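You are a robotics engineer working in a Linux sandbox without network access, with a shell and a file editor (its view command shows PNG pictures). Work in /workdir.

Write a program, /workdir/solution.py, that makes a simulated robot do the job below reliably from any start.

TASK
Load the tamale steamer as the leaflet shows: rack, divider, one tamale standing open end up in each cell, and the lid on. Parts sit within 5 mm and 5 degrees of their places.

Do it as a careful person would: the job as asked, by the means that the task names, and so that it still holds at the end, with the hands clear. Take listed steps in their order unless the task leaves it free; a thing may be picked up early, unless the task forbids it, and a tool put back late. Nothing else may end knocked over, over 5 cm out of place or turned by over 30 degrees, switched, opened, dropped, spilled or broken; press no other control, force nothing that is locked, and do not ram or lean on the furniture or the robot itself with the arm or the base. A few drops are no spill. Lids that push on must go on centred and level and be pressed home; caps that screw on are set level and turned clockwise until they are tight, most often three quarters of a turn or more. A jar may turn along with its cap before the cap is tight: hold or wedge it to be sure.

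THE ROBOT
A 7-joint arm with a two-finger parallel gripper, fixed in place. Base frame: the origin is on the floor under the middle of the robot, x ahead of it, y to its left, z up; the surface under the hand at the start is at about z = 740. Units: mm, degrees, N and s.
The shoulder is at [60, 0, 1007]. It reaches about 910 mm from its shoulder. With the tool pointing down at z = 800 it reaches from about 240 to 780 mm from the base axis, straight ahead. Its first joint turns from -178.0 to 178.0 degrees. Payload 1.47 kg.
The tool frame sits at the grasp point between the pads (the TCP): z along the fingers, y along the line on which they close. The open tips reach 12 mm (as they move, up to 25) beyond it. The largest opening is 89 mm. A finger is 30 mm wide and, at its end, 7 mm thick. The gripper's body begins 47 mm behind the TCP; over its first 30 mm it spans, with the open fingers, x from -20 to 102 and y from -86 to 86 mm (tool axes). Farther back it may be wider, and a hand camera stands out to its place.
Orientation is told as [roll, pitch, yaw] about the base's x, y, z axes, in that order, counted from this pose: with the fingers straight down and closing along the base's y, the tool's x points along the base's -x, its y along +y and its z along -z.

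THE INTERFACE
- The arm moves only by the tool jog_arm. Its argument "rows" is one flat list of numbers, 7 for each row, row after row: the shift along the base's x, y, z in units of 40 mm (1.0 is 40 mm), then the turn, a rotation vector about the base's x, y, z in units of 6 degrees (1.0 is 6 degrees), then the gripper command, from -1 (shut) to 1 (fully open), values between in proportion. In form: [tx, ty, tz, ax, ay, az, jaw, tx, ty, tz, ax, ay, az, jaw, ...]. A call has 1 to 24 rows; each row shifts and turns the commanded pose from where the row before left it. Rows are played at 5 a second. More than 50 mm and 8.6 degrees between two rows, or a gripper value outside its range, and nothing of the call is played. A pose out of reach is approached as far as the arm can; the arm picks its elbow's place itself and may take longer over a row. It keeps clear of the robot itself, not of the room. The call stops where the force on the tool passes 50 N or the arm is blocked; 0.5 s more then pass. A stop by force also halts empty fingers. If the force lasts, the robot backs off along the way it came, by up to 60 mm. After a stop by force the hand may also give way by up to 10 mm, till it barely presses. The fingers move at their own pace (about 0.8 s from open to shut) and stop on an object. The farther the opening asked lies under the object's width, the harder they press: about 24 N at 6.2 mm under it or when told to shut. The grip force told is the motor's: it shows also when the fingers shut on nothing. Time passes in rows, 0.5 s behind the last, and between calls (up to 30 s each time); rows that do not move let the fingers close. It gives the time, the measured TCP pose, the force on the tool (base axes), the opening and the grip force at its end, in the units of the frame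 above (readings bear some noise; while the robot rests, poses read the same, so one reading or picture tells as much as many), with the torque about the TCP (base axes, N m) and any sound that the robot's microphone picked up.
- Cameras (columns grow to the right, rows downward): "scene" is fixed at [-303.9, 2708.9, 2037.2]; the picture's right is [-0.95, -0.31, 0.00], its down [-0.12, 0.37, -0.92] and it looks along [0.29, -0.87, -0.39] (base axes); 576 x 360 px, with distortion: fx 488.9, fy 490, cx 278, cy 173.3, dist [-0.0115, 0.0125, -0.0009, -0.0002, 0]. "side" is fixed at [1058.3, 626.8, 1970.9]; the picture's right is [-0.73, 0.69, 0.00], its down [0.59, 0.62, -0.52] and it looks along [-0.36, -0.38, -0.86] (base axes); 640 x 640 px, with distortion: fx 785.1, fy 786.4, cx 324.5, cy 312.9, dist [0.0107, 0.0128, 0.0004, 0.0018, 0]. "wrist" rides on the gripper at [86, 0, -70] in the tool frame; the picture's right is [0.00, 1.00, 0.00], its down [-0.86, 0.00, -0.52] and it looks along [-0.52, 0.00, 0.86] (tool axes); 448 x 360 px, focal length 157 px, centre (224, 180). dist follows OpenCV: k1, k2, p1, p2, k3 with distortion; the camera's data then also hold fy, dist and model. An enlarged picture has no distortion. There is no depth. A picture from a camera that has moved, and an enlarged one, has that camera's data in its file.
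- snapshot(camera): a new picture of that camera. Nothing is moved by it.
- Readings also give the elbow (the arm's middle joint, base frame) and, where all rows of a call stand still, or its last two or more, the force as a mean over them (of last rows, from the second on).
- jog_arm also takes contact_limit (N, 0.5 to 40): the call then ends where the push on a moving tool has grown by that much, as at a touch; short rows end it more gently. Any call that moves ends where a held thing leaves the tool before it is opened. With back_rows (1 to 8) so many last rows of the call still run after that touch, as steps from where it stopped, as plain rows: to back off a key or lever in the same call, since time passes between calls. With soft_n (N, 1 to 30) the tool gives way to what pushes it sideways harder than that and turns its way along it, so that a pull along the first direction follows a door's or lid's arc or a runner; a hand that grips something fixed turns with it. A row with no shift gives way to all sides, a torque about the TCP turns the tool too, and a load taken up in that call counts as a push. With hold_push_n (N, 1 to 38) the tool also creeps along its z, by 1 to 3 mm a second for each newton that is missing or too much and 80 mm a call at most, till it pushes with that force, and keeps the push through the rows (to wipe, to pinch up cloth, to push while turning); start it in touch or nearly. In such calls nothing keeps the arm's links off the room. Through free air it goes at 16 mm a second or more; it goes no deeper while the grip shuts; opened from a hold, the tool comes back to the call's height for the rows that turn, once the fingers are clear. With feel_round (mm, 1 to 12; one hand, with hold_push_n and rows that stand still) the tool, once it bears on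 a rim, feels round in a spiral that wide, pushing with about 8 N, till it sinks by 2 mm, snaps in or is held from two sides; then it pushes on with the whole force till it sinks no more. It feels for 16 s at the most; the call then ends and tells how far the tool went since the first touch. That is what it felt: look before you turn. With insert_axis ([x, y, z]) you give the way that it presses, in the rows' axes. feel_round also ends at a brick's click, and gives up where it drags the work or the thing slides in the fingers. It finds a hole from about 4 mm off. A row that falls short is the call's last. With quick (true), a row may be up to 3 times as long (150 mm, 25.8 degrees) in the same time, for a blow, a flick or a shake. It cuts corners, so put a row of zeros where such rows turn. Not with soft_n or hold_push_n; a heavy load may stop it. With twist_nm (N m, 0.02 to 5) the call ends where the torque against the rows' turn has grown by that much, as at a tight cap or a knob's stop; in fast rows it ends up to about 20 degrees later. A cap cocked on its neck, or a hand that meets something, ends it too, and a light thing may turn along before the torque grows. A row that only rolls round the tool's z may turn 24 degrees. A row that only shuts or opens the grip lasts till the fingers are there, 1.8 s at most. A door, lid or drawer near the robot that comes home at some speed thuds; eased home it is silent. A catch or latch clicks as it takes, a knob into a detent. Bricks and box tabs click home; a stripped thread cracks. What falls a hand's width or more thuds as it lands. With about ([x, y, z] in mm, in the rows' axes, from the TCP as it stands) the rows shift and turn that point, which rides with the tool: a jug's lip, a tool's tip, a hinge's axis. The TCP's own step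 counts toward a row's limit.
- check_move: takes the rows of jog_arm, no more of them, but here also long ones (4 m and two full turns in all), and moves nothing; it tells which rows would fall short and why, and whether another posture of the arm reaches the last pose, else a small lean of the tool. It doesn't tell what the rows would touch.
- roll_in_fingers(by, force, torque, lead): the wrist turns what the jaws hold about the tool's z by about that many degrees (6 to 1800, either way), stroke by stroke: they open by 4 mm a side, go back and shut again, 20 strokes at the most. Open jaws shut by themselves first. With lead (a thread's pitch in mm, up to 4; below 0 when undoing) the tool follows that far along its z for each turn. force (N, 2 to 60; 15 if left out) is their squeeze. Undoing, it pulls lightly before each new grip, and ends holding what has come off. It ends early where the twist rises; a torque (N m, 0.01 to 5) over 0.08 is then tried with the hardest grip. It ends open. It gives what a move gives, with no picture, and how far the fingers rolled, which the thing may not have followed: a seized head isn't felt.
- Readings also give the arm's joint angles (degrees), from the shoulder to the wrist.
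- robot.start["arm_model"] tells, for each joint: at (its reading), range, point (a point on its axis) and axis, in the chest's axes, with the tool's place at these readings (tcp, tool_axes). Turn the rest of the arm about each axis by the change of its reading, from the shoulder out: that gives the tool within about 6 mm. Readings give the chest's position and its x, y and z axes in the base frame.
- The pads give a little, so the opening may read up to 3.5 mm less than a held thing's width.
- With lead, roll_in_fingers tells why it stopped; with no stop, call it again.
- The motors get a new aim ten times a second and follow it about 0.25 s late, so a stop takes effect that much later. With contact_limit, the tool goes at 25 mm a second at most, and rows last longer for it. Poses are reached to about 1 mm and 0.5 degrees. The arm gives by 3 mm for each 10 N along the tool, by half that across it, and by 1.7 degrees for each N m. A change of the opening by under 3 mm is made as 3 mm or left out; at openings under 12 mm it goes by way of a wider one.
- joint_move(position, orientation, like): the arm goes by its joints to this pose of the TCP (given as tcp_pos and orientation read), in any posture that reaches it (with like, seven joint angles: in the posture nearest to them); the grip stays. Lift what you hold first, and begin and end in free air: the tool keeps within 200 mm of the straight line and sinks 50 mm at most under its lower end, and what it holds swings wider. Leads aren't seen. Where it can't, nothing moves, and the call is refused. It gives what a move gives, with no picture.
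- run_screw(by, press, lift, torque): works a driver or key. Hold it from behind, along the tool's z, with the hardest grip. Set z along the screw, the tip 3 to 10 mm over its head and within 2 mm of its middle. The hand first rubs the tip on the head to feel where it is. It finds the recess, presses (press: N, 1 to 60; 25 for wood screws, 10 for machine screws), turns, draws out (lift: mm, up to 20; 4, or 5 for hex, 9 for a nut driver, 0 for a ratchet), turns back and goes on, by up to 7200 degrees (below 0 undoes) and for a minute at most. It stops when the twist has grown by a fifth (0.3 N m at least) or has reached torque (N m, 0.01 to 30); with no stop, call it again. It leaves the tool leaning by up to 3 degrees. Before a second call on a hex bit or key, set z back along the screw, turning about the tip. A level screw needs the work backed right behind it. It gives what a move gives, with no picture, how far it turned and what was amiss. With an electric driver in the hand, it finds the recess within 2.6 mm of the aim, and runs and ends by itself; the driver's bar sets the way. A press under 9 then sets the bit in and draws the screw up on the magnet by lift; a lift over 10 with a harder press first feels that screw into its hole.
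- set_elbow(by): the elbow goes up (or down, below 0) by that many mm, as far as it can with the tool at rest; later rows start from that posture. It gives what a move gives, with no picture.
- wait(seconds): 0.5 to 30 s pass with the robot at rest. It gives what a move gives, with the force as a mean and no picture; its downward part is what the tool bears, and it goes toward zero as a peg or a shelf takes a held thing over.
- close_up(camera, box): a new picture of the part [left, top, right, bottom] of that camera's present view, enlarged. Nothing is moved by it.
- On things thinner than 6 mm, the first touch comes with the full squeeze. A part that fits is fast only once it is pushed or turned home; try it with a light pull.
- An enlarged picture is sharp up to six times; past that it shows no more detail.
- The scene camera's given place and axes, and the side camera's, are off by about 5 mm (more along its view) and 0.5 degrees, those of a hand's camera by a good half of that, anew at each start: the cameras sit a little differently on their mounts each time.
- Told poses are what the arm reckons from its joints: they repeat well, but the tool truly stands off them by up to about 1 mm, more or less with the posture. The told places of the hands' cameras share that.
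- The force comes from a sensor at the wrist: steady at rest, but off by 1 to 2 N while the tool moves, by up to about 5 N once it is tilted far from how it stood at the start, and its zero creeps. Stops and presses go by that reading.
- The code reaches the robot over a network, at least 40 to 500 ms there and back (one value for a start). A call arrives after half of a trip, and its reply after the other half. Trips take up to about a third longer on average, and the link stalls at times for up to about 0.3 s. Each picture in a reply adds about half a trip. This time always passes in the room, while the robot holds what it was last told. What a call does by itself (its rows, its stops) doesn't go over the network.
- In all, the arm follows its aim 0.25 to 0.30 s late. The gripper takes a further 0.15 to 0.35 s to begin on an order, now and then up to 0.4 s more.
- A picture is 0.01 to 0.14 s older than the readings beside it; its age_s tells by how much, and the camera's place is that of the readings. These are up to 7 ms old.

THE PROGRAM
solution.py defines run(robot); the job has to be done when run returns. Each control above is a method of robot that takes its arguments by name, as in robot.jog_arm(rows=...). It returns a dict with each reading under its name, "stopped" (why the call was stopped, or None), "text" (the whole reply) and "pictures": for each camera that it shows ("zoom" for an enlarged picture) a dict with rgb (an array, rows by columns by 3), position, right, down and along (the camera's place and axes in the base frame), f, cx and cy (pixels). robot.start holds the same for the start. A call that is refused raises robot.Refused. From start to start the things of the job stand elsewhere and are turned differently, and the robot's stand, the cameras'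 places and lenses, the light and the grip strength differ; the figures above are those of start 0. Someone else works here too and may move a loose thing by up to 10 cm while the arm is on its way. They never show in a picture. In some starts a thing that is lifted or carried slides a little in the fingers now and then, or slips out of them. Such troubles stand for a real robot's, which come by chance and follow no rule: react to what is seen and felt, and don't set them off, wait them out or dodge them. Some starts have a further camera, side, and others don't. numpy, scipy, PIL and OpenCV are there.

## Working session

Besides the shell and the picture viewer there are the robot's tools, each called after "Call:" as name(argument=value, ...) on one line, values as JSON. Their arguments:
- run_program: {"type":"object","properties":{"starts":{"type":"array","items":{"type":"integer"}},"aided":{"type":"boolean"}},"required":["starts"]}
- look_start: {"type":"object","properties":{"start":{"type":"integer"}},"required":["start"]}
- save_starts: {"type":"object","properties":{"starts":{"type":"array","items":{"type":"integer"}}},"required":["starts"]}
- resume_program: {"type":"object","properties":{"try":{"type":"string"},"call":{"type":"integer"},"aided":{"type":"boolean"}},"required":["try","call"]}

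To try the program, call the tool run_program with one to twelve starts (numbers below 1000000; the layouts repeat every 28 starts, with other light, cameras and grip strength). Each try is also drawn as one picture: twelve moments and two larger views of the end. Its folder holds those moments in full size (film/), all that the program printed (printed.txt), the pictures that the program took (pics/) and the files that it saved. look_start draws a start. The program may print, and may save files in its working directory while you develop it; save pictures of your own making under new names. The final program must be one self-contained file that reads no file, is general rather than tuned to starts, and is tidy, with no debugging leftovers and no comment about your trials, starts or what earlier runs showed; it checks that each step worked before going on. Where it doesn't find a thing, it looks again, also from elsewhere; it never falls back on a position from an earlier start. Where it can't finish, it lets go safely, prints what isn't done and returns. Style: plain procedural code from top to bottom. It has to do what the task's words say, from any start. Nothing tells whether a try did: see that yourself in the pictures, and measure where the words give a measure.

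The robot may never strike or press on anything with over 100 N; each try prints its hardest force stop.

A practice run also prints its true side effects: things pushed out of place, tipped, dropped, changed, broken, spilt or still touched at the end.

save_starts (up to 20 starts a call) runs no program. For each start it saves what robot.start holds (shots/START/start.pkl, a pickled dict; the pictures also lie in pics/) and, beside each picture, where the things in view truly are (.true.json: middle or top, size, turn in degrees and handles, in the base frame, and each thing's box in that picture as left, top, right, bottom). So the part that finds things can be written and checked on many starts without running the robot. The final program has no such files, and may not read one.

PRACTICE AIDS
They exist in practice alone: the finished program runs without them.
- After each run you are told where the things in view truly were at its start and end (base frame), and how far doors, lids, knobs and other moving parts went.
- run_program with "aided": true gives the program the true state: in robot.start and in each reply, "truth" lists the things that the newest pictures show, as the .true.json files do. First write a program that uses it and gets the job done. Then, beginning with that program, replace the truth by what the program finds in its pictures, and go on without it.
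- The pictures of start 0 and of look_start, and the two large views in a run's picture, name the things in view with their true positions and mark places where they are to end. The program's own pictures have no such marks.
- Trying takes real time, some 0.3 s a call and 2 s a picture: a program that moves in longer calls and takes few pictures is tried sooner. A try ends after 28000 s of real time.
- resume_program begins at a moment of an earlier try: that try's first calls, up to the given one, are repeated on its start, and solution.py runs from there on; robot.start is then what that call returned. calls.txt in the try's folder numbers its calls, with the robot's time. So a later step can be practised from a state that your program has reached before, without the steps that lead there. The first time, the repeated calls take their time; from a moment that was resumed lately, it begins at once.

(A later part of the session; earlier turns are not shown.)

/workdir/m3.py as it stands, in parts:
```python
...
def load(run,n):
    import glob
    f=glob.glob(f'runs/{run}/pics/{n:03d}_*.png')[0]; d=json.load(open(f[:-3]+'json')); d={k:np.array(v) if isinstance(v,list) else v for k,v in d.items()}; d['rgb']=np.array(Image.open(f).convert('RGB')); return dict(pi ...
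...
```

```bash
cd /workdir && cat src/dev_aided.py && ls runs && head -c 6000 runs/009_start8/printed.txt
```

```text
import pickle, time
def circle(radius, z, count):
    angles = np.arange(count) * 2 * np.pi / count
    return np.column_stack([radius * np.cos(angles), radius * np.sin(angles), np.full(count, float(z))])
LOG=[]
def truth_things(truth):
    out={}; k=0
    for t in truth:
        x,y,z=t['centre']; yaw=t['yaw']; n=t['name'].split()[-1]; f=t['foot_top_z'][0]
        if n=='tamale': out[f'tamale {k}']=upright(x,y,z,yaw)@turn('x',-t['tilt']); k+=1
        elif n=='divider': out[n]=upright(x,y,f,yaw+180)@shift(-4.35,0,0)
        elif n=='leaflet': out[n]=upright(x,y,f,yaw+90)@shift(-96.5,0,0)
        elif n=='board': out[n]=upright(x,y,f,yaw+90)
        elif n in('pot','rack','lid'): out[n]=upright(x,y,f,yaw)
    return out
def shot(w,tag,pts=None,box=None,margin=10):
    if box is None:
        cam=w['tool']@shift(86,0,-70); A=w['tool'][:3,:3]@np.array([[0,1,0],[-.856,0,-.517],[-.517,0,.856]]).T
        d=(pts-cam[:3,3])@A; uv=d[:,:2]/d[:,2:]*157+(224,180); lo,hi=uv.min(0)-margin,uv.max(0)+margin
        h=min(360,max(60,hi[1]-lo[1],(hi[0]-lo[0])*360/448)); s=np.array([h*448/360,h]); o=np.clip((lo+hi-s)/2,0,(448,360)-s); box=[*o,*(o+s)]
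    r=w['robot'].close_up(camera='wrist',box=[int(round(b)) for b in box])
    LOG.append(dict(tag=tag,pic=r['pictures']['zoom'],tool=w['tool'],w=w['reply']['grip_width'],q=w['joints'],truth=r['truth'],held=w['held'],grip=w['grip'],things=dict(w['things'])))
    T=truth_things(r['truth']); 
    return T
def cyl(T,r,h): return apply(T,np.vstack([circle(r,0,12),circle(r,h,12)]))
def tbox(T): return apply(T,np.array([(x,y,z) for x in(-24,24) for y in(-17,17) for z in (-57,57)]))
def st(w,s,stopped=None):
    r=w['reply']; print(f"{r['time_s']:6.1f} {s:14s}",r['tcp_pos'],r['orientation'],'F',r['wrist_force'],'w',r['grip_width'],r['finger_force'],'q',r['joint angles'],stopped or '')
    for l in r['text'].split('\n'):
        if any(k in l for k in('sound','heard','leant','slid','left','thud')): print('      !!',l)
def az(T): return heading(T[:3,3]-(60,0,0))
def settle(w,goal):
    if np.abs(goal-w['aim']).max()>.3: jog(w,goal); st(w,'settle')
def take(w,name,G,squeeze,lift):
    op=w['reply']['grip_width']; T0=w['things'][name]
    for k in range(3):
        if not take1(w,name,G,squeeze,lift): return
        w['held']=None; set_opening(w,op); jog(w,raised(G,80))
        T=shot(w,'after slip',box=[0,0,448,360]); t=near(T,T0) if 'tamale' in name else T[name]; print('SLIP',t[:3,3],heading(t[:,0]),tilt(t))
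        G=(t@np.linalg.inv(T0) if 'tamale' in name else shift(*(t[:3,3]-T0[:3,3])))@G; T0=w['things'][name]=t; jog(w,raised(G,60))
def take1(w,name,G,squeeze,lift):
    s=jog(w,G,step=8,contact_limit=5); st(w,'down',s)
    set_opening(w,squeeze); st(w,'grip')
    w['held']=name; w['grip']=np.linalg.inv(w['tool'])@w['things'].pop(name)
    s=jog(w,raised(w['tool'],lift),step=20); st(w,'lift',s); return s
def release(w,opening,up):
    w['things'][w['held']]=w['tool']@w['grip']; w['held']=None
    set_opening(w,opening); st(w,'open')
    s=jog(w,raised(w['tool'],up),step=20); st(w,'up',s)
def near(T,P):
    c=[v for k,v in T.items() if 'tamale' in k]
    return min(c,key=lambda v:np.linalg.norm(v[:3,3]-P[:3,3]))
def run(robot):
    w=dict(robot=robot,arm=read_arm_model(robot.start),table=TABLE_Z,things={},held=None,grip=None,jaw=1.0); note(w,robot.start)
    try: job(w)
    except Exception as e:
        import traceback; traceback.print_exc(file=__import__('sys').stdout)
    pickle.dump(LOG,open('log.pkl','wb'))
def job(w):
    th=w['things']; inv=np.linalg.inv
    jog(w,raised(w['tool'],max(0,1100-w['tool'][2,3])))
    tam=[]
    for a in (-35,3,36):
        s=travel(w,shift(60,0,0)@turn('z',a)@shift(470,0,1190)@hand_down(0,15)); st(w,'survey',s)
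        T=shot(w,'survey',box=[62,0,386,260])
        th.update({k:v for k,v in T.items() if 'tamale' not in k})
        for k,v in T.items():
            if 'tamale' in k and all(apart(v,u)>20 for u in tam): tam.append(v)
    for k,v in enumerate(tam): th[f'tamale {k}']=v
    if 'board' not in th:
        a=heading(tam[0][:,2]); c=np.array([t[:3,3] for t in tam])@turn('z',a)[:3,:3]; c=turn('z',a)[:3,:3]@(c.min(0)+c.max(0))/2; th['board']=upright(c[0],c[1],740,a)
    print(list(th))
    R=th['rack']; p=R[:3,3]
    for yaw,lean,off in ((-90,0,0),(90,0,0),(0,28,-30),(0,0,0)):
        s=travel(w,shift(*p)@turn('z',az(R)+yaw)@shift(off,0,215)@hand_down(0,lean)); st(w,'cal',s)
        T=shot(w,'rack',cyl(R,92,26))
    set_opening(w,45)
    G=shift(*p)@shift(0,0,143)@hand_down(az(R))
    take(w,'rack',G,0,50)
    shot(w,'rack held',cyl(w['tool']@w['grip'],92,26))
    P=th['pot']; goal=shift(*P[:3,3])@shift(0,0,158+20+143)@hand_down(az(P))
    s=travel(w,goal); st(w,'over pot',s)
    T=shot(w,'rack over pot',cyl(P,130,200)); P=th['pot']=T['pot']
    goal=shift(*P[:3,3])@shift(0,0,158+20+143)@hand_down(az(P)); settle(w,goal)
    s=jog(w,raised(goal,-185),step=8,contact_limit=4); st(w,'rack down',s)
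    release(w,45,130)
    T=shot(w,'rack in pot',cyl(P,130,158)); print(LOG[-1]['truth'][:2]); th['rack']=T['rack']
    D=th['divider']; p=D[:3,3]
    for lean in (0,5,10,15,20):
        G=shift(*p)@shift(0,0,104)@hand_down(az(D),lean)
        if room(w,[G,raised(G,90)],55,ignore=('divider',)).min()>5: break
    print('lean',lean)
    set_opening(w,88.8)
    s=travel(w,raised(G,90)); st(w,'over div',s)
    T=shot(w,'divider',cyl(D,92,112)); set_opening(w,55)
    take(w,'divider',G,0,50)
    shot(w,'divider held',cyl(w['tool']@w['grip'],92,70))
    cands=[P@turn('z',180+k*CELL_ANGLE)@shift(0,0,158+20) for k in range(7)]
    goal=min([c@inv(w['grip']) for c in cands],key=lambda g:abs(wrap(heading(g[:,0])-az(P))))
    s=travel(w,goal); st(w,'over pot',s)
    T=shot(w,'divider over pot',cyl(P,130,240)); print(LOG[-1]['truth'][:3]); settle(w,goal)
    s=jog(w,raised(goal,-160),step=8,contact_limit=4); st(w,'div down',s)
    release(w,55,130)
    T=shot(w,'divider in pot',cyl(P,130,158)); print(LOG[-1]['truth'][:3]); th['divider']=T['divider']
    todo=[k for k in th if 'tamale' in k]
    for cell in range(7):
        t0=time.process_time(); plan=None
        for lean in (-20,-15,-10,-5,0):
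            for n in todo:
                t=th[n]; H=inv(turn('x',90)@turn('z',90)@shift(5,0,14)@hand_down(0,lean))
                G=shift(*t[:3,3])@turn('z',heading(t[:,2]))@shift(5,0,14)@hand_down(0,lean); H=inv(G)@t
                if room(w,[G,raised(G,80)],62,ignore=(n,)).min()<2: continue
                B=th['board']; S=[B@upright(x,y,12+57,a) for x in range(-120,121,40) for y in range(-120,121,40) for a in range(0,360,20)]
                S=np.array(S); sp=load_spheres('tamale')
                g=gap_to_things(w,apply(S,sp[:,:3]),sp[:,3],(n,'board','table')); S,g=S[g>20],g[g>20]
                g=np.minimum(g,room(w,S@inv(H),88,ignore=(n,))); S,g=S[g>12],g[g>12]
                if not len(S): continue
                g=np.minimum(g,room(w,shift(0,0,80)@S@inv(H),88,ignore=(n,)))
                g=np.minimum(g,np.maximum(*[np.minimum(room(w,S@shift(0,0,45)@hand_down(y),60,ignore=(n,)),room(w,S@shift(0,0,135)@hand_down(y),60,ignore=(n,))) for y in(0,180)]))
                sc=np.minimum(g,35)-.03*np.linalg.norm(S[:,:2,3]-t[:2,3],axis=1); k=sc.argmax()
                if g[k]>12: plan=(n,G,S[k]); print('plan',n,lean,g[k],S[k][:3,3],heading(S[k][:,0]),time.process_time()-t0); break
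            if plan: break
        if not plan: print('no plan'); return
        n,G,S=plan; todo.remove(n)
        set_opening(w,62)
        s=travel(w,raised(G,80)); st(w,'over tam',s)
        T=shot(w,'tamale',tbox(th[n]),margin=20); t=th[n]=near(T,th[n]); G=shift(*t[:3,3])@turn('z',heading(t[:,2]))@shift(5,0,14)@hand_down(0,lean)
        jog(w,raised(G,30))
        take(w,n,G,42.5,60)
        s=travel(w,raised(S@inv(w['grip']),45)); st(w,'stand',s)
        T=shot(w,'tamale held side',tbox(w['tool']@w['grip']),margin=20); print('    in hand',(near(T,w['tool'])[:3,3]-(w['tool']@w['grip'])[:3,3]).round(1),tilt(near(T,w['tool'])))
        s=jog(w,raised(S@inv(w['grip']),-6),step=5,contact_limit=2); st(w,'stand down',s)
        release(w,88.8,80)
        T=shot(w,'tamale standing side',tbox(S),margin=20); S=th[n]=near(T,S); print('    standing',S[:3,3],tilt(S))
        Gs=[S@shift(0,0,45)@hand_down(y) for y in(0,180)]; G=Gs[int(np.argmax([room(w,[g,raised(g,90)],60,ignore=(n,)).min() for g in Gs]))]
        s=travel(w,raised(G,75)); st(w,'over standing',s)
        set_opening(w,60)
        T=shot(w,'tamale standing',tbox(S),margin=20)
        take(w,n,G,26,40)
        shot(w,'tamale held top',tbox(w['tool']@w['grip']),margin=20)
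        C=[P@turn('z',cell*CELL_ANGLE)@shift(64,0,30+57)@turn('z',y)@inv(w['grip']) for y in (0,180)]
        C=C if cell%2 else C[::-1]
        goal=[c for c in C if room(w,[raised(c,145)],30)[0]>0][0]
        s=travel(w,raised(goal,145)); st(w,'over cell',s)
        T=shot(w,'tamale over pot',cyl(P,130,158)); print('    in hand',(near(T,w['tool'])[:3,3]-(w['tool']@w['grip'])[:3,3]).round(1),tilt(near(T,w['tool'])))
        shot(w,'tamale held top',tbox(w['tool']@w['grip']),margin=20)
        settle(w,raised(goal,145))
        s=jog(w,raised(goal,-6),step=8,contact_limit=2.5); st(w,'cell down',s)
        release(w,38,120)
        T=shot(w,'pot',cyl(P,130,158)); u=near(T,goal); loc=inv(P@turn('z',cell*CELL_ANGLE))@u; print('    placed',loc[:3,3].round(1),heading(loc[:,0]),tilt(u),T['pot'][:3,3]); 
    L=th['lid']; p=L[:3,3]
    for lean in (0,5,10,15,20):
        G=shift(*p)@shift(0,0,57)@hand_down(az(L),lean)
        if room(w,[G,raised(G,110)],65,ignore=('lid',)).min()>5: break
    set_opening(w,65)
    s=travel(w,raised(G,110)); st(w,'over lid',s)
    T=shot(w,'lid',cyl(L,100,30))
    take(w,'lid',G,0,50)
    shot(w,'lid held',cyl(w['tool']@w['grip'],100,30))
    goal=shift(*P[:3,3])@shift(0,0,158+25+57)@hand_down(az(P),lean)
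    s=travel(w,goal); st(w,'over pot',s)
    T=shot(w,'lid over pot',cyl(P,130,200)); settle(w,goal)
    s=jog(w,raised(goal,-45),step=8,contact_limit=5); st(w,'lid down',s)
    release(w,65,120)
    T=shot(w,'lid on pot',cyl(P,130,200)); print(LOG[-1]['truth'])
002_start1
003_start8
004_start8
005_start8
006_start8
007_start8
008_start8
009_start1
009_start8
   4.8 survey         [444.9, -268.8, 1190.3] [0.1, 15.0, 145.1] F [-0.3, 0.2, 0.1] w 88.8 0.0 q [-35.9, -10.8, 0.9, 96.2, 0.1, 79.5, -0.2] 
   7.3 survey         [529.6, 23.5, 1189.7] [-0.1, 15.1, -176.9] F [-0.5, 0.4, 0.3] w 88.8 0.1 q [2.1, -10.7, 0.6, 96.3, 0.3, 79.3, -0.4] 
   9.7 survey         [440.8, 276.3, 1190.5] [0.2, 14.9, -144.1] F [-0.3, 0.3, -0.1] w 88.8 0.1 q [36.2, -10.5, -0.1, 95.8, -0.3, 79.7, 0.3] 
['pot', 'rack', 'divider', 'lid', 'tamale 0', 'tamale 1', 'tamale 2', 'tamale 3', 'tamale 4', 'tamale 5', 'tamale 6', 'board']
  13.2 cal            [531.1, -184.1, 955.3] [0.0, -0.1, 68.8] F [0.0, 0.0, 0.2] w 88.8 0.1 q [-18.3, 7.5, -3.2, 109.9, 0.6, 62.7, 89.5] 
  17.7 cal            [531.0, -183.3, 955.4] [0.2, 0.0, -111.4] F [-0.1, 0.1, 0.0] w 88.8 0.0 q [-26.1, 7.3, 5.1, 110.2, -0.7, 62.4, -89.4] 
  20.4 cal            [503.3, -172.3, 955.7] [0.0, 28.2, 158.8] F [-0.4, 0.3, 0.3] w 88.8 0.2 q [-21.8, -13.4, 0.6, 144.5, 0.4, 20.8, -0.4] 
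  22.2 cal            [531.3, -183.2, 955.3] [0.1, 0.2, 158.4] F [0.0, 0.1, -0.1] w 88.8 0.0 q [-21.9, 7.3, 0.7, 110.1, -0.2, 62.4, 0.5] 
  27.7 down           [531.1, -183.6, 883.2] [0.1, 0.1, 158.4] F [0.0, 0.0, 0.3] w 45.6 0.0 q [-21.6, 12.1, 0.4, 116.4, -0.3, 51.4, 0.5] 
  29.5 grip           [530.9, -183.5, 882.9] [0.1, 0.1, 158.4] F [-0.1, 0.1, 0.2] w 0.0 23.3 q [-21.6, 12.1, 0.4, 116.4, -0.3, 51.3, 0.5] 
  30.7 lift           [531.0, -183.1, 933.2] [0.1, 0.2, 158.4] F [-0.1, 0.2, 0.2] w 0.0 22.6 q [-21.5, 8.4, 0.3, 112.5, -0.2, 58.9, 0.5] 
  35.5 over pot       [585.1, 48.9, 1061.2] [0.1, 0.1, -174.6] F [0.0, 0.0, -0.1] w 0.0 23.3 q [4.4, 9.6, 1.0, 89.7, -0.3, 80.6, 0.1] 
  43.7 rack down      [585.0, 49.3, 876.6] [0.1, 0.0, -174.6] F [0.1, 0.5, 0.4] w 0.0 22.4 q [4.4, 16.5, 1.1, 111.5, -0.5, 52.0, 0.4] 
  45.5 open           [584.9, 49.3, 876.6] [0.1, 0.1, -174.6] F [0.2, 0.5, 0.3] w 45.1 0.2 q [4.4, 16.5, 1.1, 111.5, -0.5, 52.0, 0.4] 
  47.5 up             [584.9, 49.3, 1007.0] [0.1, 0.1, -174.6] F [-0.2, -0.1, 0.0] w 45.1 0.0 q [4.3, 9.8, 1.2, 98.4, -0.3, 71.8, 0.2] 
[{'name': 'steamer pot', 'centre': [585.0, 50.0, 819.0], 'size': [257.0, 193.0, 158.0], 'yaw': 0.0, 'tilt': 0, 'foot_top_z': [740.0, 898.0]}, {'name': 'steamer rack', 'centre': [590.0, -152.0, 814.0], 'size': [180.0, 180.0, 148.0], 'yaw': -90.0, 'tilt': 0, 'foot_top_z': [740.0, 888.0]}]
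lean 10
  52.2 over div       [771.8, -173.5, 934.5] [0.1, 10.0, 166.1] F [-1.0, 0.2, 0.2] w 88.8 0.1 q [-13.0, 52.4, -1.5, 47.0, 1.2, 70.5, -0.2] 
  58.3 down           [771.4, -173.8, 844.2] [0.1, 10.0, 166.1] F [-0.1, 0.4, 0.4] w 54.8 0.0 q [-12.9, 54.5, -1.5, 58.3, 1.3, 57.3, -0.3] 
  60.4 grip           [771.7, -173.9, 844.4] [0.0, 10.0, 166.1] F [0.1, 0.6, 0.7] w 23.6 28.4 q [-12.9, 54.5, -1.5, 58.2, 1.3, 57.3, -0.3] 
  61.8 lift           [772.2, -173.8, 894.4] [0.1, 10.0, 166.1] F [-0.2, 0.3, -1.2] w 23.6 27.9 q [-12.9, 52.6, -1.5, 53.2, 1.2, 64.2, -0.3] 
  64.9 over pot       [584.4, 50.8, 1022.9] [-0.1, 9.8, -151.1] F [-0.3, 0.6, -1.7] w 23.6 27.9 q [2.3, 2.4, 1.6, 107.3, 4.7, 61.4, -26.9] 
[{'name': 'steamer pot', 'centre': [585.0, 50.0, 819.0], 'size': [257.0, 193.0, 158.0], 'yaw': 0.0, 'tilt': 0, 'foot_top_z': [740.0, 898.0]}, {'name': 'steamer rack', 'centre': [590.0, -152.0, 814.0], 'size': [180.0, 180.0, 148.0], 'yaw': -90.0, 'tilt': 0, 'foot_top_z': [740.0, 888.0]}, {'name': 'steamer divider', 'centre': [582.0, 54.0, 975.0], 'size': [168.0, 172.0, 112.0], 'yaw': -51.0, 'tilt': 0, 'foot_top_z': [918.0, 1031.0]}]
  72.0 div down       [584.9, 50.7, 862.4] [-0.1, 9.9, -151.2] F [-0.3, 0.6, -1.8] w 22.3 28.0 q [2.3, 12.9, 2.1, 122.0, 6.2, 36.3, -29.1] 
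  73.8 open           [585.0, 50.7, 862.8] [-0.1, 9.9, -151.2] F [-0.4, 0.3, 0.0] w 54.8 0.1 q [2.3, 12.9, 2.1, 121.9, 6.2, 36.4, -29.1] 
  75.9 up             [584.2, 51.4, 992.2] [-0.1, 9.8, -151.3] F [-0.6, 0.4, -0.4] w 54.8 0.2 q [2.2, 3.4, 1.9, 111.2, 4.9, 56.5, -27.1] 
[{'name': 'steamer pot', 'centre': [585.0, 50.0, 819.0], 'size': [257.0, 193.0, 158.0], 'yaw': 0.0, 'tilt': 0, 'foot_top_z': [740.0, 898.0]}, {'name': 'steamer rack', 'centre': [590.0, -152.0, 814.0], 'size': [180.0, 180.0, 148.0], 'yaw': -90.0, 'tilt': 0, 'foot_top_z': [740.0, 888.0]}, {'name': 'steamer divider', 'centre': [582.0, 53.0, 800.0], 'size': [168.0, 172.0, 112.0], 'yaw': -39.0, 'tilt': 0, 'foot_top_z': [744.0, 856.0]}]
plan tamale 0 -20 36.009715536812486 [429.05644541 456.04701462 809.        ] -126.99999999999999 0.11491566399999997
  79.6 over tam       [478.8, 465.1, 862.1] [0.0, -20.0, -167.0] F [0.4, -0.6, 0.4] w 61.9 0.0 q [43.7, 56.4, 0.4, 47.8, 9.8, 93.0, 30.1] 
  82.6 down           [479.1, 464.9, 782.5] [0.1, -20.0, -167.0] F [0.6, 0.1, 0.0] w 61.9 0.0 q [43.8, 60.2, 0.6, 54.1, 9.7, 83.2, 28.6] 
  84.4 grip           [479.0, 464.9, 782.4] [0.1, -20.0, -167.0] F [0.8, 0.2, 0.4] w 45.1 5.4 q [43.8, 60.1, 0.6, 54.3, 9.7, 83.0, 28.6] 
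  85.8 lift           [479.5, 465.1, 841.9] [0.1, -20.0, -167.0] F [0.6, 0.1, -1.1] w 45.1 4.7 q [43.6, 57.1, 0.9, 49.8, 9.4, 90.4, 29.8] 
  91.5 stand          [418.0, 465.4, 858.8] [-0.5, 70.2, 142.5] F [-1.0, 0.5, -0.6] w 45.1 5.8 q [74.3, 50.5, 0.1, 79.4, -61.4, 92.6, 134.6] 
    in hand [-0.1 -0.2 -1.5] 0.0
  94.6 stand down     [418.4, 464.8, 814.7] [-0.5, 70.1, 142.5] F [-1.0, 0.0, 0.4] w 45.1 5.2 q [74.2, 55.6, -0.2, 77.7, -61.2, 90.7, 137.4] stopped in row 11: the force on the tool changed by as much as was asked; the commanded pose now lies on the row's line, as far along as the tool got
  96.6 open           [418.4, 464.8, 814.7] [-0.5, 70.1, 142.5] F [-0.9, 0.3, 0.7] w 88.3 0.1 q [74.2, 55.6, -0.2, 77.7, -61.2, 90.7, 137.4] 
  98.2 up             [417.6, 464.7, 895.3] [-0.6, 70.1, 142.4] F [-0.8, 0.5, 0.4] w 88.3 0.1 q [74.9, 46.5, -0.5, 80.4, -61.0, 93.9, 131.9] 
    standing [429. 457. 809.] 0.0
 103.0 over standing  [429.2, 456.2, 929.5] [0.1, 0.0, -127.2] F [0.0, 0.1, -0.1] w 88.3 0.1 q [51.2, 24.2, -0.1, 91.1, -0.1, 64.6, -1.8] 
 108.6 down           [429.3, 456.2, 854.1] [0.1, 0.0, -1
```

```bash
cd /workdir && cat > /tmp/chk.py <<'E'
import pickle,sys,numpy as np
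for r in ('009_start8','009_start1','008_start8'):
    L=pickle.load(open(f'runs/{r}/log.pkl','rb')); print(r,len(L))
    for i,e in enumerate(L[:14]):
        print(i,e['tag'],[(t['name'].split()[-1],t['centre'],t['yaw']) for t in e['truth'] if 'rack' in t['name'] or 'divider' in t['name']])
E
python3 /tmp/chk.py; cut -c1-200 runs/009_start1/printed.txt | head -40; tail -30 runs/009_start1/printed.txt | cut -c1-260; ls runs/009_start1
```

```text
009_start8 49
0 survey [('rack', [531.0, -184.0, 814.0], -90.0), ('divider', [772.0, -170.0, 796.0], -94.0)]
1 survey [('rack', [531.0, -184.0, 814.0], -90.0), ('divider', [772.0, -170.0, 796.0], -94.0)]
2 survey [('rack', [531.0, -184.0, 814.0], -90.0), ('divider', [772.0, -170.0, 796.0], -94.0)]
3 rack [('rack', [531.0, -184.0, 814.0], -90.0), ('divider', [772.0, -170.0, 796.0], -94.0)]
4 rack [('rack', [531.0, -184.0, 814.0], -90.0), ('divider', [772.0, -170.0, 796.0], -94.0)]
5 rack [('rack', [531.0, -184.0, 814.0], -90.0), ('divider', [772.0, -170.0, 796.0], -94.0)]
6 rack [('rack', [531.0, -184.0, 814.0], -90.0), ('divider', [772.0, -170.0, 796.0], -94.0)]
7 rack held [('rack', [590.0, -152.0, 814.0], -90.0), ('divider', [772.0, -170.0, 796.0], -94.0)]
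8 rack over pot [('rack', [590.0, -152.0, 814.0], -90.0), ('divider', [772.0, -170.0, 796.0], -94.0)]
9 rack in pot [('rack', [590.0, -152.0, 814.0], -90.0), ('divider', [772.0, -170.0, 796.0], -94.0)]
10 divider [('rack', [590.0, -152.0, 814.0], -90.0), ('divider', [772.0, -170.0, 796.0], -94.0)]
11 divider held [('rack', [590.0, -152.0, 814.0], -90.0), ('divider', [773.0, -170.0, 846.0], -94.0)]
12 divider over pot [('rack', [590.0, -152.0, 814.0], -90.0), ('divider', [582.0, 54.0, 975.0], -51.0)]
13 divider in pot [('rack', [590.0, -152.0, 814.0], -90.0), ('divider', [582.0, 53.0, 800.0], -39.0)]
009_start1 57
0 survey [('rack', [527.0, -213.0, 814.0], -91.0), ('divider', [758.0, -236.0, 796.0], -84.0)]
1 survey [('rack', [527.0, -213.0, 814.0], -91.0), ('divider', [758.0, -236.0, 796.0], -84.0)]
2 survey [('rack', [527.0, -213.0, 814.0], -91.0), ('divider', [758.0, -236.0, 796.0], -84.0)]
3 rack [('rack', [527.0, -213.0, 814.0], -91.0), ('divider', [758.0, -236.0, 796.0], -84.0)]
4 rack [('rack', [527.0, -213.0, 814.0], -91.0), ('divider', [758.0, -236.0, 796.0], -84.0)]
5 rack [('rack', [527.0, -213.0, 814.0], -91.0), ('divider', [758.0, -236.0, 796.0], -84.0)]
6 rack [('rack', [527.0, -213.0, 814.0], -91.0), ('divider', [758.0, -236.0, 796.0], -84.0)]
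7 rack held [('rack', [527.0, -213.0, 864.0], -91.0), ('divider', [758.0, -236.0, 796.0], -84.0)]
8 rack over pot [('rack', [429.0, -116.0, 822.0], -76.0), ('divider', [758.0, -236.0, 796.0], -84.0)]
9 rack in pot [('rack', [422.0, -119.0, 814.0], -76.0), ('divider', [758.0, -236.0, 796.0], -84.0)]
10 divider [('rack', [422.0, -119.0, 814.0], -76.0), ('divider', [758.0, -236.0, 796.0], -84.0)]
11 divider held [('rack', [422.0, -119.0, 814.0], -76.0), ('divider', [758.0, -237.0, 845.0], -86.0)]
12 divider over pot [('rack', [422.0, -119.0, 814.0], -76.0), ('divider', [580.0, 6.0, 973.0], -56.0)]
13 divider in pot [('rack', [422.0, -119.0, 814.0], -76.0), ('divider', [580.0, 7.0, 800.0], -57.0)]
008_start8 14
0 survey [('rack', [531.0, -184.0, 814.0], -90.0), ('divider', [772.0, -170.0, 796.0], -94.0)]
1 survey [('rack', [531.0, -184.0, 814.0], -90.0), ('divider', [772.0, -170.0, 796.0], -94.0)]
2 survey [('rack', [531.0, -184.0, 814.0], -90.0), ('divider', [772.0, -170.0, 796.0], -94.0)]
3 rack [('rack', [531.0, -184.0, 814.0], -90.0), ('divider', [772.0, -170.0, 796.0], -94.0)]
4 rack [('rack', [531.0, -184.0, 814.0], -90.0), ('divider', [772.0, -170.0, 796.0], -94.0)]
5 rack [('rack', [531.0, -184.0, 814.0], -90.0), ('divider', [772.0, -170.0, 796.0], -94.0)]
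6 rack [('rack', [531.0, -184.0, 814.0], -90.0), ('divider', [772.0, -170.0, 796.0], -94.0)]
7 rack held [('rack', [531.0, -184.0, 865.0], -90.0), ('divider', [772.0, -170.0, 796.0], -94.0)]
8 rack over pot [('rack', [586.0, 49.0, 989.0], -61.0), ('divider', [772.0, -170.0, 796.0], -94.0)]
9 rack in pot [('rack', [586.0, 50.0, 818.0], -61.0), ('divider', [772.0, -170.0, 796.0], -94.0)]
10 divider [('rack', [586.0, 50.0, 818.0], -61.0), ('divider', [772.0, -170.0, 796.0], -94.0)]
11 divider held [('rack', [586.0, 50.0, 818.0], -61.0), ('divider', [774.0, -172.0, 796.0], -89.0)]
12 divider over pot [('rack', [586.0, 50.0, 818.0], -61.0), ('divider', [774.0, -172.0, 796.0], -89.0)]
13 divider in pot [('rack', [587.0, 50.0, 818.0], -61.0), ('divider', [774.0, -172.0, 796.0], -89.0)]
   4.7 survey         [445.4, -269.7, 1189.9] [0.1, 15.1, 145.1] F [-0.3, 0.1, 0.2] w 88.8 0.0 q [-35.8, -10.7, 0.7, 96.3, 0.1, 79.4, -0.1] 
   7.2 survey         [529.7, 23.7, 1189.8] [0.0, 14.9, -177.2] F [0.3, -0.4, 0.0] w 88.8 0.0 q [2.6, -10.5, 0.2, 96.0, 0.0, 79.6, 0.1] 
   8.9 survey         [439.7, 275.7, 1190.3] [0.0, 15.0, -144.1] F [0.1, -0.8, -0.1] w 88.8 0.1 q [36.3, -10.8, -0.3, 96.2, -0.1, 79.6, 0.1] 
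['pot', 'rack', 'divider', 'lid', 'tamale 0', 'tamale 1', 'tamale 2', 'tamale 3', 'tamale 4', 'tamale 5', 'tamale 6', 'board']
  12.3 cal            [527.7, -212.2, 954.9] [-0.1, -0.1, 65.4] F [0.0, 0.1, 0.1] w 88.8 0.0 q [-22.8, 8.8, -1.8, 108.3, 0.4, 62.8, 89.9] 
  16.7 cal            [527.4, -212.2, 955.0] [0.1, 0.2, -114.4] F [-0.1, -0.1, 0.2] w 88.8 0.0 q [-26.1, 8.8, 1.8, 108.3, -0.1, 62.8, -90.0] 
  19.5 cal            [499.7, -199.6, 954.9] [0.2, 28.1, 155.5] F [0.1, -0.4, -0.2] w 88.8 0.0 q [-27.1, -11.9, 2.8, 143.2, 0.9, 20.6, -0.5] 
  21.2 cal            [527.0, -212.7, 955.4] [-0.1, 0.0, 155.3] F [0.1, 0.0, 0.0] w 88.8 0.0 q [-26.9, 8.8, 2.6, 108.1, -0.4, 63.0, 0.4] 
  26.5 down           [527.0, -212.5, 883.4] [0.0, -0.1, 155.3] F [0.1, 0.0, 0.2] w 45.2 0.0 q [-26.6, 13.5, 2.2, 114.4, -0.6, 52.1, 0.6] 
  28.5 grip           [527.1, -212.6, 883.5] [0.0, 0.0, 155.3] F [0.0, -0.1, 0.3] w 14.0 27.9 q [-26.6, 13.5, 2.2, 114.4, -0.6, 52.1, 0.6] 
  30.5 lift           [526.9, -212.2, 933.3] [0.0, 0.0, 155.3] F [0.2, 0.1, -1.1] w 14.0 27.4 q [-26.4, 10.0, 2.1, 110.4, -0.4, 59.6, 0.5] 
  33.2 over pot       [552.4, -46.2, 1065.0] [-0.2, -0.8, 174.5] F [0.0, 6.6, -1.9] w 0.0 20.5 q [-13.7, 3.7, 8.4, 96.4, -0.3, 80.8, 0.3] the held thing left the tool; the commanded pose is now the me
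      !! stopped: the held thing left the tool; the commanded pose is now the measured one
  34.2 settle         [579.9, -9.5, 1063.6] [0.5, 0.4, 178.7] F [-0.1, -0.1, 0.2] w 0.0 20.2 q [-10.5, 7.9, 10.5, 91.7, -1.9, 80.1, 1.6] 
  42.3 rack down      [579.8, -10.4, 878.6] [0.4, 0.4, 178.7] F [-0.1, 0.2, 0.2] w 0.0 20.8 q [-9.8, 15.0, 9.4, 113.5, -3.6, 51.4, 2.8] 
  44.1 open           [579.8, -10.4, 878.8] [0.4, 0.4, 178.7] F [-0.1, 0.1, 0.3] w 45.6 0.0 q [-9.8, 14.9, 9.4, 113.6, -3.6, 51.3, 2.8] 
  46.1 up             [577.4, -25.0, 1011.5] [0.4, 0.8, 177.2] F [0.0, 0.1, 0.0] w 45.6 0.1 q [-10.7, 7.3, 8.7, 101.1, -1.6, 70.9, 1.2] 
[{'name': 'steamer pot', 'centre': [582.0, 4.0, 819.0], 'size': [257.0, 193.0, 158.0], 'yaw': -3.0, 'tilt': 0, 'foot_top_z': [740.0, 898.0]}, {'name': 'steamer rack', 'centre': [422.0, -119.0, 814.0],
lean 10
  50.1 over div       [757.9, -240.8, 933.5] [0.0, 10.0, 161.0] F [-0.1, -0.1, 0.3] w 88.8 0.0 q [-19.4, 55.4, 0.9, 42.0, -0.7, 72.6, 0.2] 
  56.2 down           [758.4, -240.5, 843.8] [0.0, 10.0, 161.0] F [-0.1, 0.0, 0.3] w 54.9 0.1 q [-19.4, 56.6, 0.7, 54.5, -0.7, 58.9, 0.3] 
  58.2 grip           [758.4, -240.4, 843.9] [0.0, 10.0, 161.0] F [0.1, -0.2, 0.4] w 22.4 28.2 q [-19.4, 56.6, 0.7, 54.5, -0.7, 58.9, 0.3] 
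  59.5 lift           [758.1, -240.2, 892.8] [0.0, 9.9, 161.0] F [-0.5, 0.0, -1.1] w 22.4 27.7 q [-19.3, 54.9, 0.7, 49.5, -0.6, 65.7, 0.2] 
  63.6 over pot       [582.0, 3.0, 1021.5] [0.1, 9.9, -169.7] F [0.0, -0.5, -1.3] w 22.4 27.7 q [-3.3, 1.0, 3.0, 109.5, 1.9, 59.8, -11.4] 
[{'name': 'steamer pot', 'centre': [582.0, 4.0, 819.0], 'size': [257.0, 193.0, 158.0], 'yaw': -3.0, 'tilt': 0, 'foot_top_z': [740.0, 898.0]}, {'name': 'steamer rack', 'centre': [422.0, -119.0, 814.0],
  70.7 div down       [582.3, 3.6, 862.1] [0.1, 9.8, -169.7] F [-0.2, -0.5, -1.5] w 22.4 28.2 q [-2.9, 11.7, 2.9, 123.9, 1.8, 34.7, -11.8] 
  72.5 open           [582.3, 3.6, 862.0] [0.1, 9.9, -169.2] F [-0.1, -0.4, 0.4] w 54.9 0.1 q [-3.0, 11.7, 3.0, 123.9, 2.0, 34.7, -12.4] 
  74.5 up             [582.1, 2.9, 992.2] [0.1, 9.9, -169.2] F [0.0, -0.5, 0.1] w 54.9 0.1 q [-3.2, 2.0, 2.9, 113.2, 2.0, 55.2, -12.1] 
[{'name': 'steamer pot', 'centre': [582.0, 4.0, 819.0], 'size': [257.0, 193.0, 158.0], 'yaw': -3.0, 'tilt': 0, 'foot_top_z': [740.0, 898.0]}, {'name': 'steamer rack', 'centre': [422.0, -119.0, 814.0],
plan tamale 0 -20 34.5680246444083 [513.14621417 419.64294985 809.        ] -144.0 0.12493591900000012
  78.3 over tam       [525.6, 415.7, 861.4] [-0.1, -20.1, 176.2] F [0.3, 0.2, 0.1] w 62.0 0.1 q [36.0, 51.9, 1.4, 56.2, 11.9, 87.3, 38.6] 
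  81.2 down           [525.1, 415.1, 781.8] [-0.1, -20.0, 176.2] F [0.2, 0.5, 0.7] w 62.0 0.0 q [36.1, 56.4, 1.6, 61.4, 12.0, 77.8, 36.8] 
  83.3 grip           [525.2, 415.2, 782.1] [-0.2, -20.0, 176.2] F [0.1, 0.4, 0.7] w 44.5 8.3 q [36.1, 56.3, 1.6, 61.4, 12.1, 77.8, 36.8] 
  85.5 lift           [525.6, 415.7, 841.8] [-0.2, -20.0, 176.2] F [0.1, 0.5, -0.4] w 44.5 8.2 q [35.9, 52.6, 1.8, 58.3, 11.7, 84.5, 38.2] 
  91.1 stand          [505.1, 430.7, 860.2] [-0.3, 70.1, 125.9] F [-1.2, -0.4, 0.5] w 44.5 8.0 q [65.1, 66.5, -0.6, 50.9, -57.8, 103.8, 126.5] 
    in hand [ 0.2 -1.6 -3. ] 8.537736462515939e-07
  94.1 stand down     [504.4, 430.8, 815.3] [-0.1, 70.3, 126.2] F [-1.0, 0.6, 1.5] w 44.5 8.7 q [65.2, 71.9, -1.0, 48.2, -57.1, 102.3, 128.6] stopped in row 11: the force on the tool changed by as muc
  96.1 open           [504.2, 430.9, 815.1] [0.5, 70.1, 126.8] F [-1.0, 0.6, 1.3] w 88.8 0.0 q [65.1, 71.9, -0.9, 48.2, -57.0, 102.2, 128.4] 
  97.5 up             [504.5, 430.7, 894.2] [0.8, 70.0, 127.1] F [-1.1, 0.4, 0.8] w 88.8 0.2 q [65.8, 62.8, -1.9, 52.4, -57.3, 104.7, 124.0] 
    standing [513. 419. 809.] 8.537736462515939e-07
 313.6 over standing  [499.3, 220.5, 929.2] [0.1, -0.2, -104.1] F [-0.4, -0.1, 0.3] w 88.8 0.0 q [25.8, 6.3, 1.0, 115.7, -0.3, 58.0, -49.0] 
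 319.0 down           [498.8, 220.1, 854.3] [0.1, -0.2, -104.2] F [-0.2, 0.2, 0.5] w 59.5 0.1 q [25.6, 12.4, 1.2, 121.3, -0.6, 46.3, -48.7] 
 320.8 grip           [498.9, 220.2, 854.5] [0.1, -0.2, -104.2] F [-0.3, 0.2, 0.7] w 29.6 15.2 q [25.6, 12.3, 1.2, 121.4, -0.6, 46.3, -48.7] 
 322.0 lift           [498.8, 220.6, 894.9] [0.1, -0.2, -104.1] F [-0.2, 0.0, -0.7] w 29.6 15.4 q [25.4, 8.7, 1.4, 118.7, -0.5, 52.6, -48.7] 
 329.2 over cell      [522.8, -20.9, 1017.1] [0.1, -0.1, 22.7] F [-0.2, 0.0, -0.7] w 29.6 16.0 q [-1.7, -2.8, -0.9, 111.8, 0.1, 70.9, 154.6] 
    in hand [ 0.2 -1.3  0.4] 0.9999999999999002
 336.0 cell down      [522.8, -21.1, 867.7] [0.1, -0.2, 22.7] F [-0.3, -0.1, -0.6] w 29.6 15.3 q [-1.7, 6.3, -1.0, 127.0, 0.4, 46.6, 154.4] 
 337.8 open           [522.7, -21.1, 867.8] [0.1, -0.2, 22.7] F [-0.3, -0.1, 0.4] w 38.0 0.2 q [-1.7, 6.2, -1.0, 127.0, 0.4, 46.6, 154.4] 
 339.8 up             [522.6, -21.1, 988.2] [0.1, -0.2, 22.7] F [-0.4, 0.0, 0.0] w 38.0 0.1 q [-1.6, -2.1, -1.1, 115.8, 0.1, 66.1, 154.6] 
    placed [64.5  1.2 61. ] -179.7142857142857 0.0 [582.   4. 740.]
plan tamale 5 -10 23.697481528986373 [504.77543732 299.93526382 809.        ] -104.0 0.3208809840000004
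 345.9 over tam       [664.1, 288.5, 860.9] [-0.2, -10.2, 176.0] F [-0.2, 0.3, 0.4] w 62.0 0.0 q [23.2, 60.9, 1.6, 40.0, 3.5, 88.1, 27.6] 
 349.5 down           [664.4, 288.3, 782.4] [0.0, -9.9, 176.0] F [-0.4, 0.3, 0.5] w 62.0 0.1 q [23.3, 63.1, 1.4, 48.9, 3.5, 76.8, 27.0] 
 351.1 grip           [664.4, 288.3, 782.4] [0.0, -9.9, 176.0] F [-0.4, 0.2, 0.4] w 43.2 0.1 q [23.3, 63.1, 1.4, 48.9, 3.5, 76.8, 27.0] 
 352.5 lift           [664.6, 288.7, 842.0] [0.0, -9.9, 176.0] F [-0.2, 0.3, 0.1] w 43.2 0.1 q [23.3, 60.6, 1.5, 43.6, 3.4, 84.6, 27.5] 
 356.8 stand          [490.6, 302.8, 859.2] [-0.6, 80.3, 165.6] F [-1.0, -1.3, 1.1] w 43.2 0.2 q [58.5, 25.2, 0.4, 130.6, -102.0, 74.2, 156.0] 
    in hand [ 71.3   8.3 -85.8] 89.99999999999999
 359.6 stand down     [491.1, 303.1, 808.6] [-0.7, 80.3, 165.5] F [-0.8, -1.2, 1.2] w 43.2 0.1 q [58.5, 33.9, 0.6, 127.3, -103.3, 75.6, 161.5] 
 361.6 open           [491.2, 303.1, 808.7] [-0.7, 80.2, 165.4] F [-0.8, -1.1, 1.3] w 88.8 0.0 q [58.5, 33.9, 0.6, 127.3, -103.3, 75.6, 161.5] 
 363.4 up             [491.3, 303.1, 889.8] [-0.6, 80.2, 165.5] F [-0.8, -1.1, 0.9] w 88.8 0.1 q [57.6, 20.2, 1.1, 131.8, -101.2, 73.5, 152.2] 
    standing [576. 308. 768.] 89.99999999999999
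Traceback (most recent call last):
  File "solution.py", line 338, in run
    try: job(w)
         ~~~^^^
  File "solution.py", line 419, in job
    s=travel(w,raised(G,75)); st(w,'over standing',s)
  File "solution.py", line 261, in travel
    raise RuntimeError("a place is out of the arm's reach")
RuntimeError: a place is out of the arm's reach
calls.txt
film
film.png
log.pkl
pics
printed.txt
solution.py
```

View /workdir/runs/009_start1/film.png

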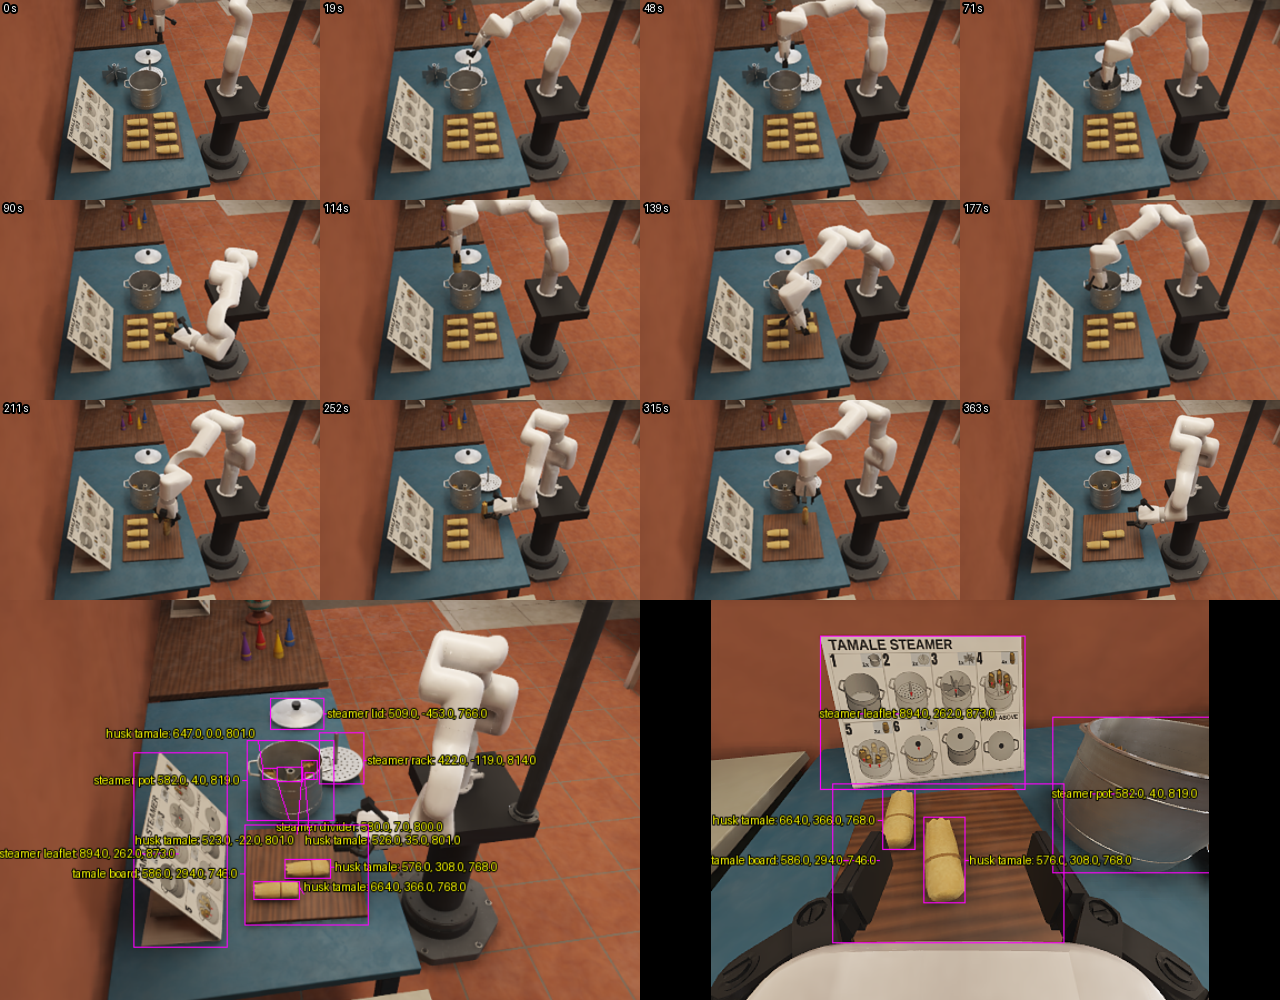

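```bash
cd /workdir && sed -n 14,30p runs/009_start1/calls.txt | cut -c1-300; echo; sed -n 20,32p runs/008_start8/calls.txt | cut -c1-200; grep -n "thud\|left the" runs/009_start8/printed.txt | cut -c1-260; ls runs/009_start1/pics | head -20
```

```text
14 21.2 s joint_move
15 21.2 s close_up
16 23.0 s jog_arm
17 26.5 s jog_arm
18 28.5 s jog_arm
19 30.5 s jog_arm
20 30.5 s close_up
21 31.9 s joint_move
22 33.2 s joint_move
23 33.2 s close_up
24 34.2 s jog_arm
25 42.3 s jog_arm
26 44.1 s jog_arm
27 46.1 s jog_arm
28 46.1 s close_up
29 48.0 s jog_arm
30 50.1 s joint_move

20 30.0 s close_up
21 31.3 s joint_move
22 32.7 s joint_move
23 33.8 s joint_move
24 33.9 s close_up
25 34.7 s jog_arm
26 35.6 s jog_arm
27 36.4 s jog_arm
28 44.4 s jog_arm
29 46.2 s jog_arm
30 48.2 s jog_arm
31 48.3 s close_up
32 50.4 s jog_arm
117: 298.5 stand          [628.2, 273.8, 825.8] [-1.0, 7.6, 176.4] F [0.1, 1.1, -0.4] w 42.4 0.1 q [21.3, 35.1, 6.2, 94.1, -9.4, 44.2, 36.1] the held thing left the tool; the commanded pose is now the measured one
118:      !! heard: thud
119:      !! stopped: the held thing left the tool; the commanded pose is now the measured one
000_scene.json
000_scene.png
000_side.json
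000_side.png
000_wrist.json
000_wrist.png
003_zoom.json
003_zoom.png
006_zoom.json
006_zoom.png
008_zoom.json
008_zoom.png
011_zoom.json
011_zoom.png
013_zoom.json
013_zoom.png
016_zoom.json
016_zoom.png
018_zoom.json
018_zoom.png
```

```bash
cd /workdir && cat viz/m.py meas.py m2.py; python3 viz/m.py /tmp/a.png 4 1 $(ls runs/009_start1/pics/*zoom.png | sed -n 1,12p)
```

```text
import sys, numpy as np, cv2
from PIL import Image
# usage: m.py out ncols scale files...
out,n,sc=sys.argv[1],int(sys.argv[2]),float(sys.argv[3]); ims=[]
for f in sys.argv[4:]:
    a=Image.open(f).convert('RGB'); W,H=int(448*sc),int(360*sc)
    s=min(W/a.width,H/a.height); a=np.array(a.resize((int(a.width*s),int(a.height*s)),Image.LANCZOS))
    b=np.zeros((H,W,3),np.uint8); b[:a.shape[0],:a.shape[1]]=a
    cv2.putText(b,f.split('/')[-1][:-4],(4,16),0,.5,(255,255,0),1); ims.append(b)
while len(ims)%n: ims.append(ims[0]*0)
Image.fromarray(np.vstack([np.hstack(ims[i:i+n]) for i in range(0,len(ims),n)])).save(out)
import numpy as np, pickle, cv2
from scipy.spatial.transform import Rotation as Rot
from scipy.optimize import least_squares
from scipy.spatial import cKDTree
from PIL import Image
np.set_printoptions(precision=2,suppress=True,linewidth=160)
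def cam(e,c):
    p=e['pic']; A=np.array([p['right'],p['down'],p['along']]).T
    u,_,vt=np.linalg.svd(A);A=u@vt
    return p['position']+A@c[:3], A@Rot.from_rotvec(c[3:6],degrees=True).as_matrix(), p['f']*(1+(c[6] if len(c)>6 else 0)), np.array([p['cx'],p['cy']])
def proj(C,P):
    d=(np.asarray(P,float)-C[0])@C[1]; return C[3]+C[2]*d[...,:2]/d[...,2:]
def back(C,uv,z):
    uv=np.asarray(uv,float)
    d=np.concatenate([(uv-C[3])/C[2],np.ones(uv.shape[:-1]+(1,))],-1)@C[1].T
    return C[0]+d*((z-C[0][2])/d[...,2:])
def rect(e,C,o,ex,ey,half,res):
    g=np.arange(-half,half+1e-6,res); P=np.array(o)+g[None,:,None]*np.array(ex)+g[:,None,None]*np.array(ey)
    uv=proj(C,P).astype(np.float32)
    return cv2.remap(e['pic']['rgb'],uv[...,0],uv[...,1],cv2.INTER_CUBIC)
def dots(e,C,c,z):
    g=cv2.cvtColor(e['pic']['rgb'],cv2.COLOR_RGB2GRAY).astype(np.float32)
    bg=cv2.morphologyEx(cv2.GaussianBlur(g,(0,0),.7),cv2.MORPH_CLOSE,cv2.getStructuringElement(cv2.MORPH_ELLIPSE,(13,13)))
    d=1-g/bg
    n,lab,st,ce=cv2.connectedComponentsWithStats((d>.4).astype(np.uint8))
    out=[]
    for i in range(1,n):
        if not 10<st[i,4]<90 or max(st[i,2:4])>11: continue
        m=cv2.dilate((lab==i).astype(np.uint8),np.ones((3,3)))*np.maximum(d-.15,0); v,u=np.nonzero(m); w=m[v,u]
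        uv=np.array([u@w,v@w])/w.sum()
        if np.linalg.norm(back(C,uv,z)[:2]-c)<84: out.append(uv)
    return np.array(out)
if __name__=='__main__':
    L=pickle.load(open('runs/007_start8/log.pkl','rb'))
    E=[e for e in L if e['tag']=='rack']
    c=np.zeros(6); z=768
    D=[dots(e,cam(e,c),[531,-184],z) for e in E]; print([len(d) for d in D])
    W=[back(cam(e,c),d,z)[:,:2] for e,d in zip(E,D)]
    pairs=[]
    for i in range(4):
        for j in range(i):
            dd,k=cKDTree(W[j]).query(W[i]); pairs.append((i,j,np.nonzero(dd<8)[0],k[dd<8])); print(i,j,np.median(dd))
    def res(x):
        W=[back(cam(e,x[1:]),d,x[0])[:,:2] for e,d in zip(E,D)]
        return np.concatenate([(W[i][a]-W[j][b]).ravel() for i,j,a,b in pairs]+[x[1:4]/3*.5,x[4:7]/.3*.5])
    s=least_squares(res,np.r_[z,c],loss='soft_l1',f_scale=.5); print(s.x,np.std(s.fun),np.sqrt(np.diag(np.linalg.inv(s.jac.T@s.jac)))*.4)
    W=[back(cam(e,s.x[1:]),d,s.x[0])[:,:2] for e,d in zip(E,D)]
    for w in W:
        d=w-[531,-184]; r=np.hypot(*d.T); 
    for i,j,a,b in pairs: print(i,j,np.median(W[i][a]-W[j][b],0))
    d=W[2]-[531,-184]; r=np.hypot(*d.T); a=np.degrees(np.arctan2(d[:,1],d[:,0])); o=np.lexsort((a,np.round(r/18.5))); print(np.c_[r,a][o].T)
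    pickle.dump(s.x,open('viz/cal8.pkl','wb'))
    H=[e for e in L if e['tag'].startswith('hand')]
    ims=[]
    for k in (0,1,2,6):
        e=H[k]; ax=1 if k<4 else 0
        im=rect(e,cam(e,np.zeros(6)),e['p']-e['R'][:,2]*50,e['R'][:,2],e['R'][:,ax],110,.25)
        im=(255*(im/255.)**.6).astype(np.uint8)
        for t in range(0,881,40):
            im[t,::4]=(0,255,0); im[::4,t]=(0,255,0); cv2.putText(im,str(t//4-160),(t,12),0,.4,(255,255,0)); cv2.putText(im,str(t//4-110),(0,t),0,.4,(255,255,0))
        ims.append(im)
    Image.fromarray(np.vstack([np.hstack(ims[:2]),np.hstack(ims[2:])])).save('viz/a.png')
from meas import *
L=pickle.load(open('runs/007_start8/log.pkl','rb'))
E=[e for e in L if e['tag']=='rack']
c=np.zeros(6); z=765
D=[dots(e,cam(e,c),[531,-184],z) for e in E]
def pat(x,y,yaw,z,s=90):
    P=[]
    for r,n in ((.24,8),(.44,14),(.64,20),(.84,26)):
        a=np.radians(yaw)+np.arange(n)*2*np.pi/n
        P+=list(np.c_[x+s*r*np.cos(a),y+s*r*np.sin(a),np.full(n,z)])
    return np.array(P)
x=np.r_[531,-184,-90,765,c]
idx=[cKDTree(pat(*x[:4])[:,:2]).query(back(cam(e,c),d,z)[:,:2])[1] for e,d in zip(E,D)]
def res(x):
    P=pat(*x[:4])
    return np.concatenate([(proj(cam(e,x[4:]),P[k])-d).ravel() for e,d,k in zip(E,D,idx)]+[x[4:7]/3*.5,x[7:10]/.3*.5])
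s=least_squares(res,x,loss='soft_l1',f_scale=.5); print(s.x,np.std(s.fun),np.sqrt(np.diag(np.linalg.inv(s.jac.T@s.jac)))*.4)
c=s.x[4:]; pickle.dump(c,open('viz/cal8.pkl','wb'))
def grid(im,half,res,step=10):
    im=(255*(im/255.)**.7).astype(np.uint8)
    for t in np.arange(-half,half+1,step):
        k=int(round((t+half)/res)); im[k,::5]=(0,255,0); im[::5,k]=(0,255,0); cv2.putText(im,str(int(t)),(k,12),0,.35,(255,255,0)); cv2.putText(im,str(int(-t)),(0,k),0,.35,(255,255,0))
    return im
ims=[]
def add(tag,k,o,ex,ey,half=110):
    e=[e for e in L if e['tag']==tag][k]; ims.append(grid(rect(e,cam(e,c),o,ex,ey,half,half/300),half,half/300))
X=[1,0,0];Y=[0,-1,0];Z=[0,0,-1]
add('rack',2,[531,-184,s.x[3]],X,Y)
add('pot',2,[585,50,898],X,Y,140)
add('div',0,[772,-170,852],X,Y,50)
a=np.radians(-94+360/7*1); add('div',0,[772,-170,790],[np.cos(a),np.sin(a),0],Z,100)
a=np.radians(-94); add('div',1,[772,-170,790],[np.cos(a),np.sin(a),0],Z,100)
add('lid',0,[540,-410,750],X,Y)
Image.fromarray(np.vstack([np.hstack(ims[:3]),np.hstack(ims[3:])])).save('viz/a.png')
```

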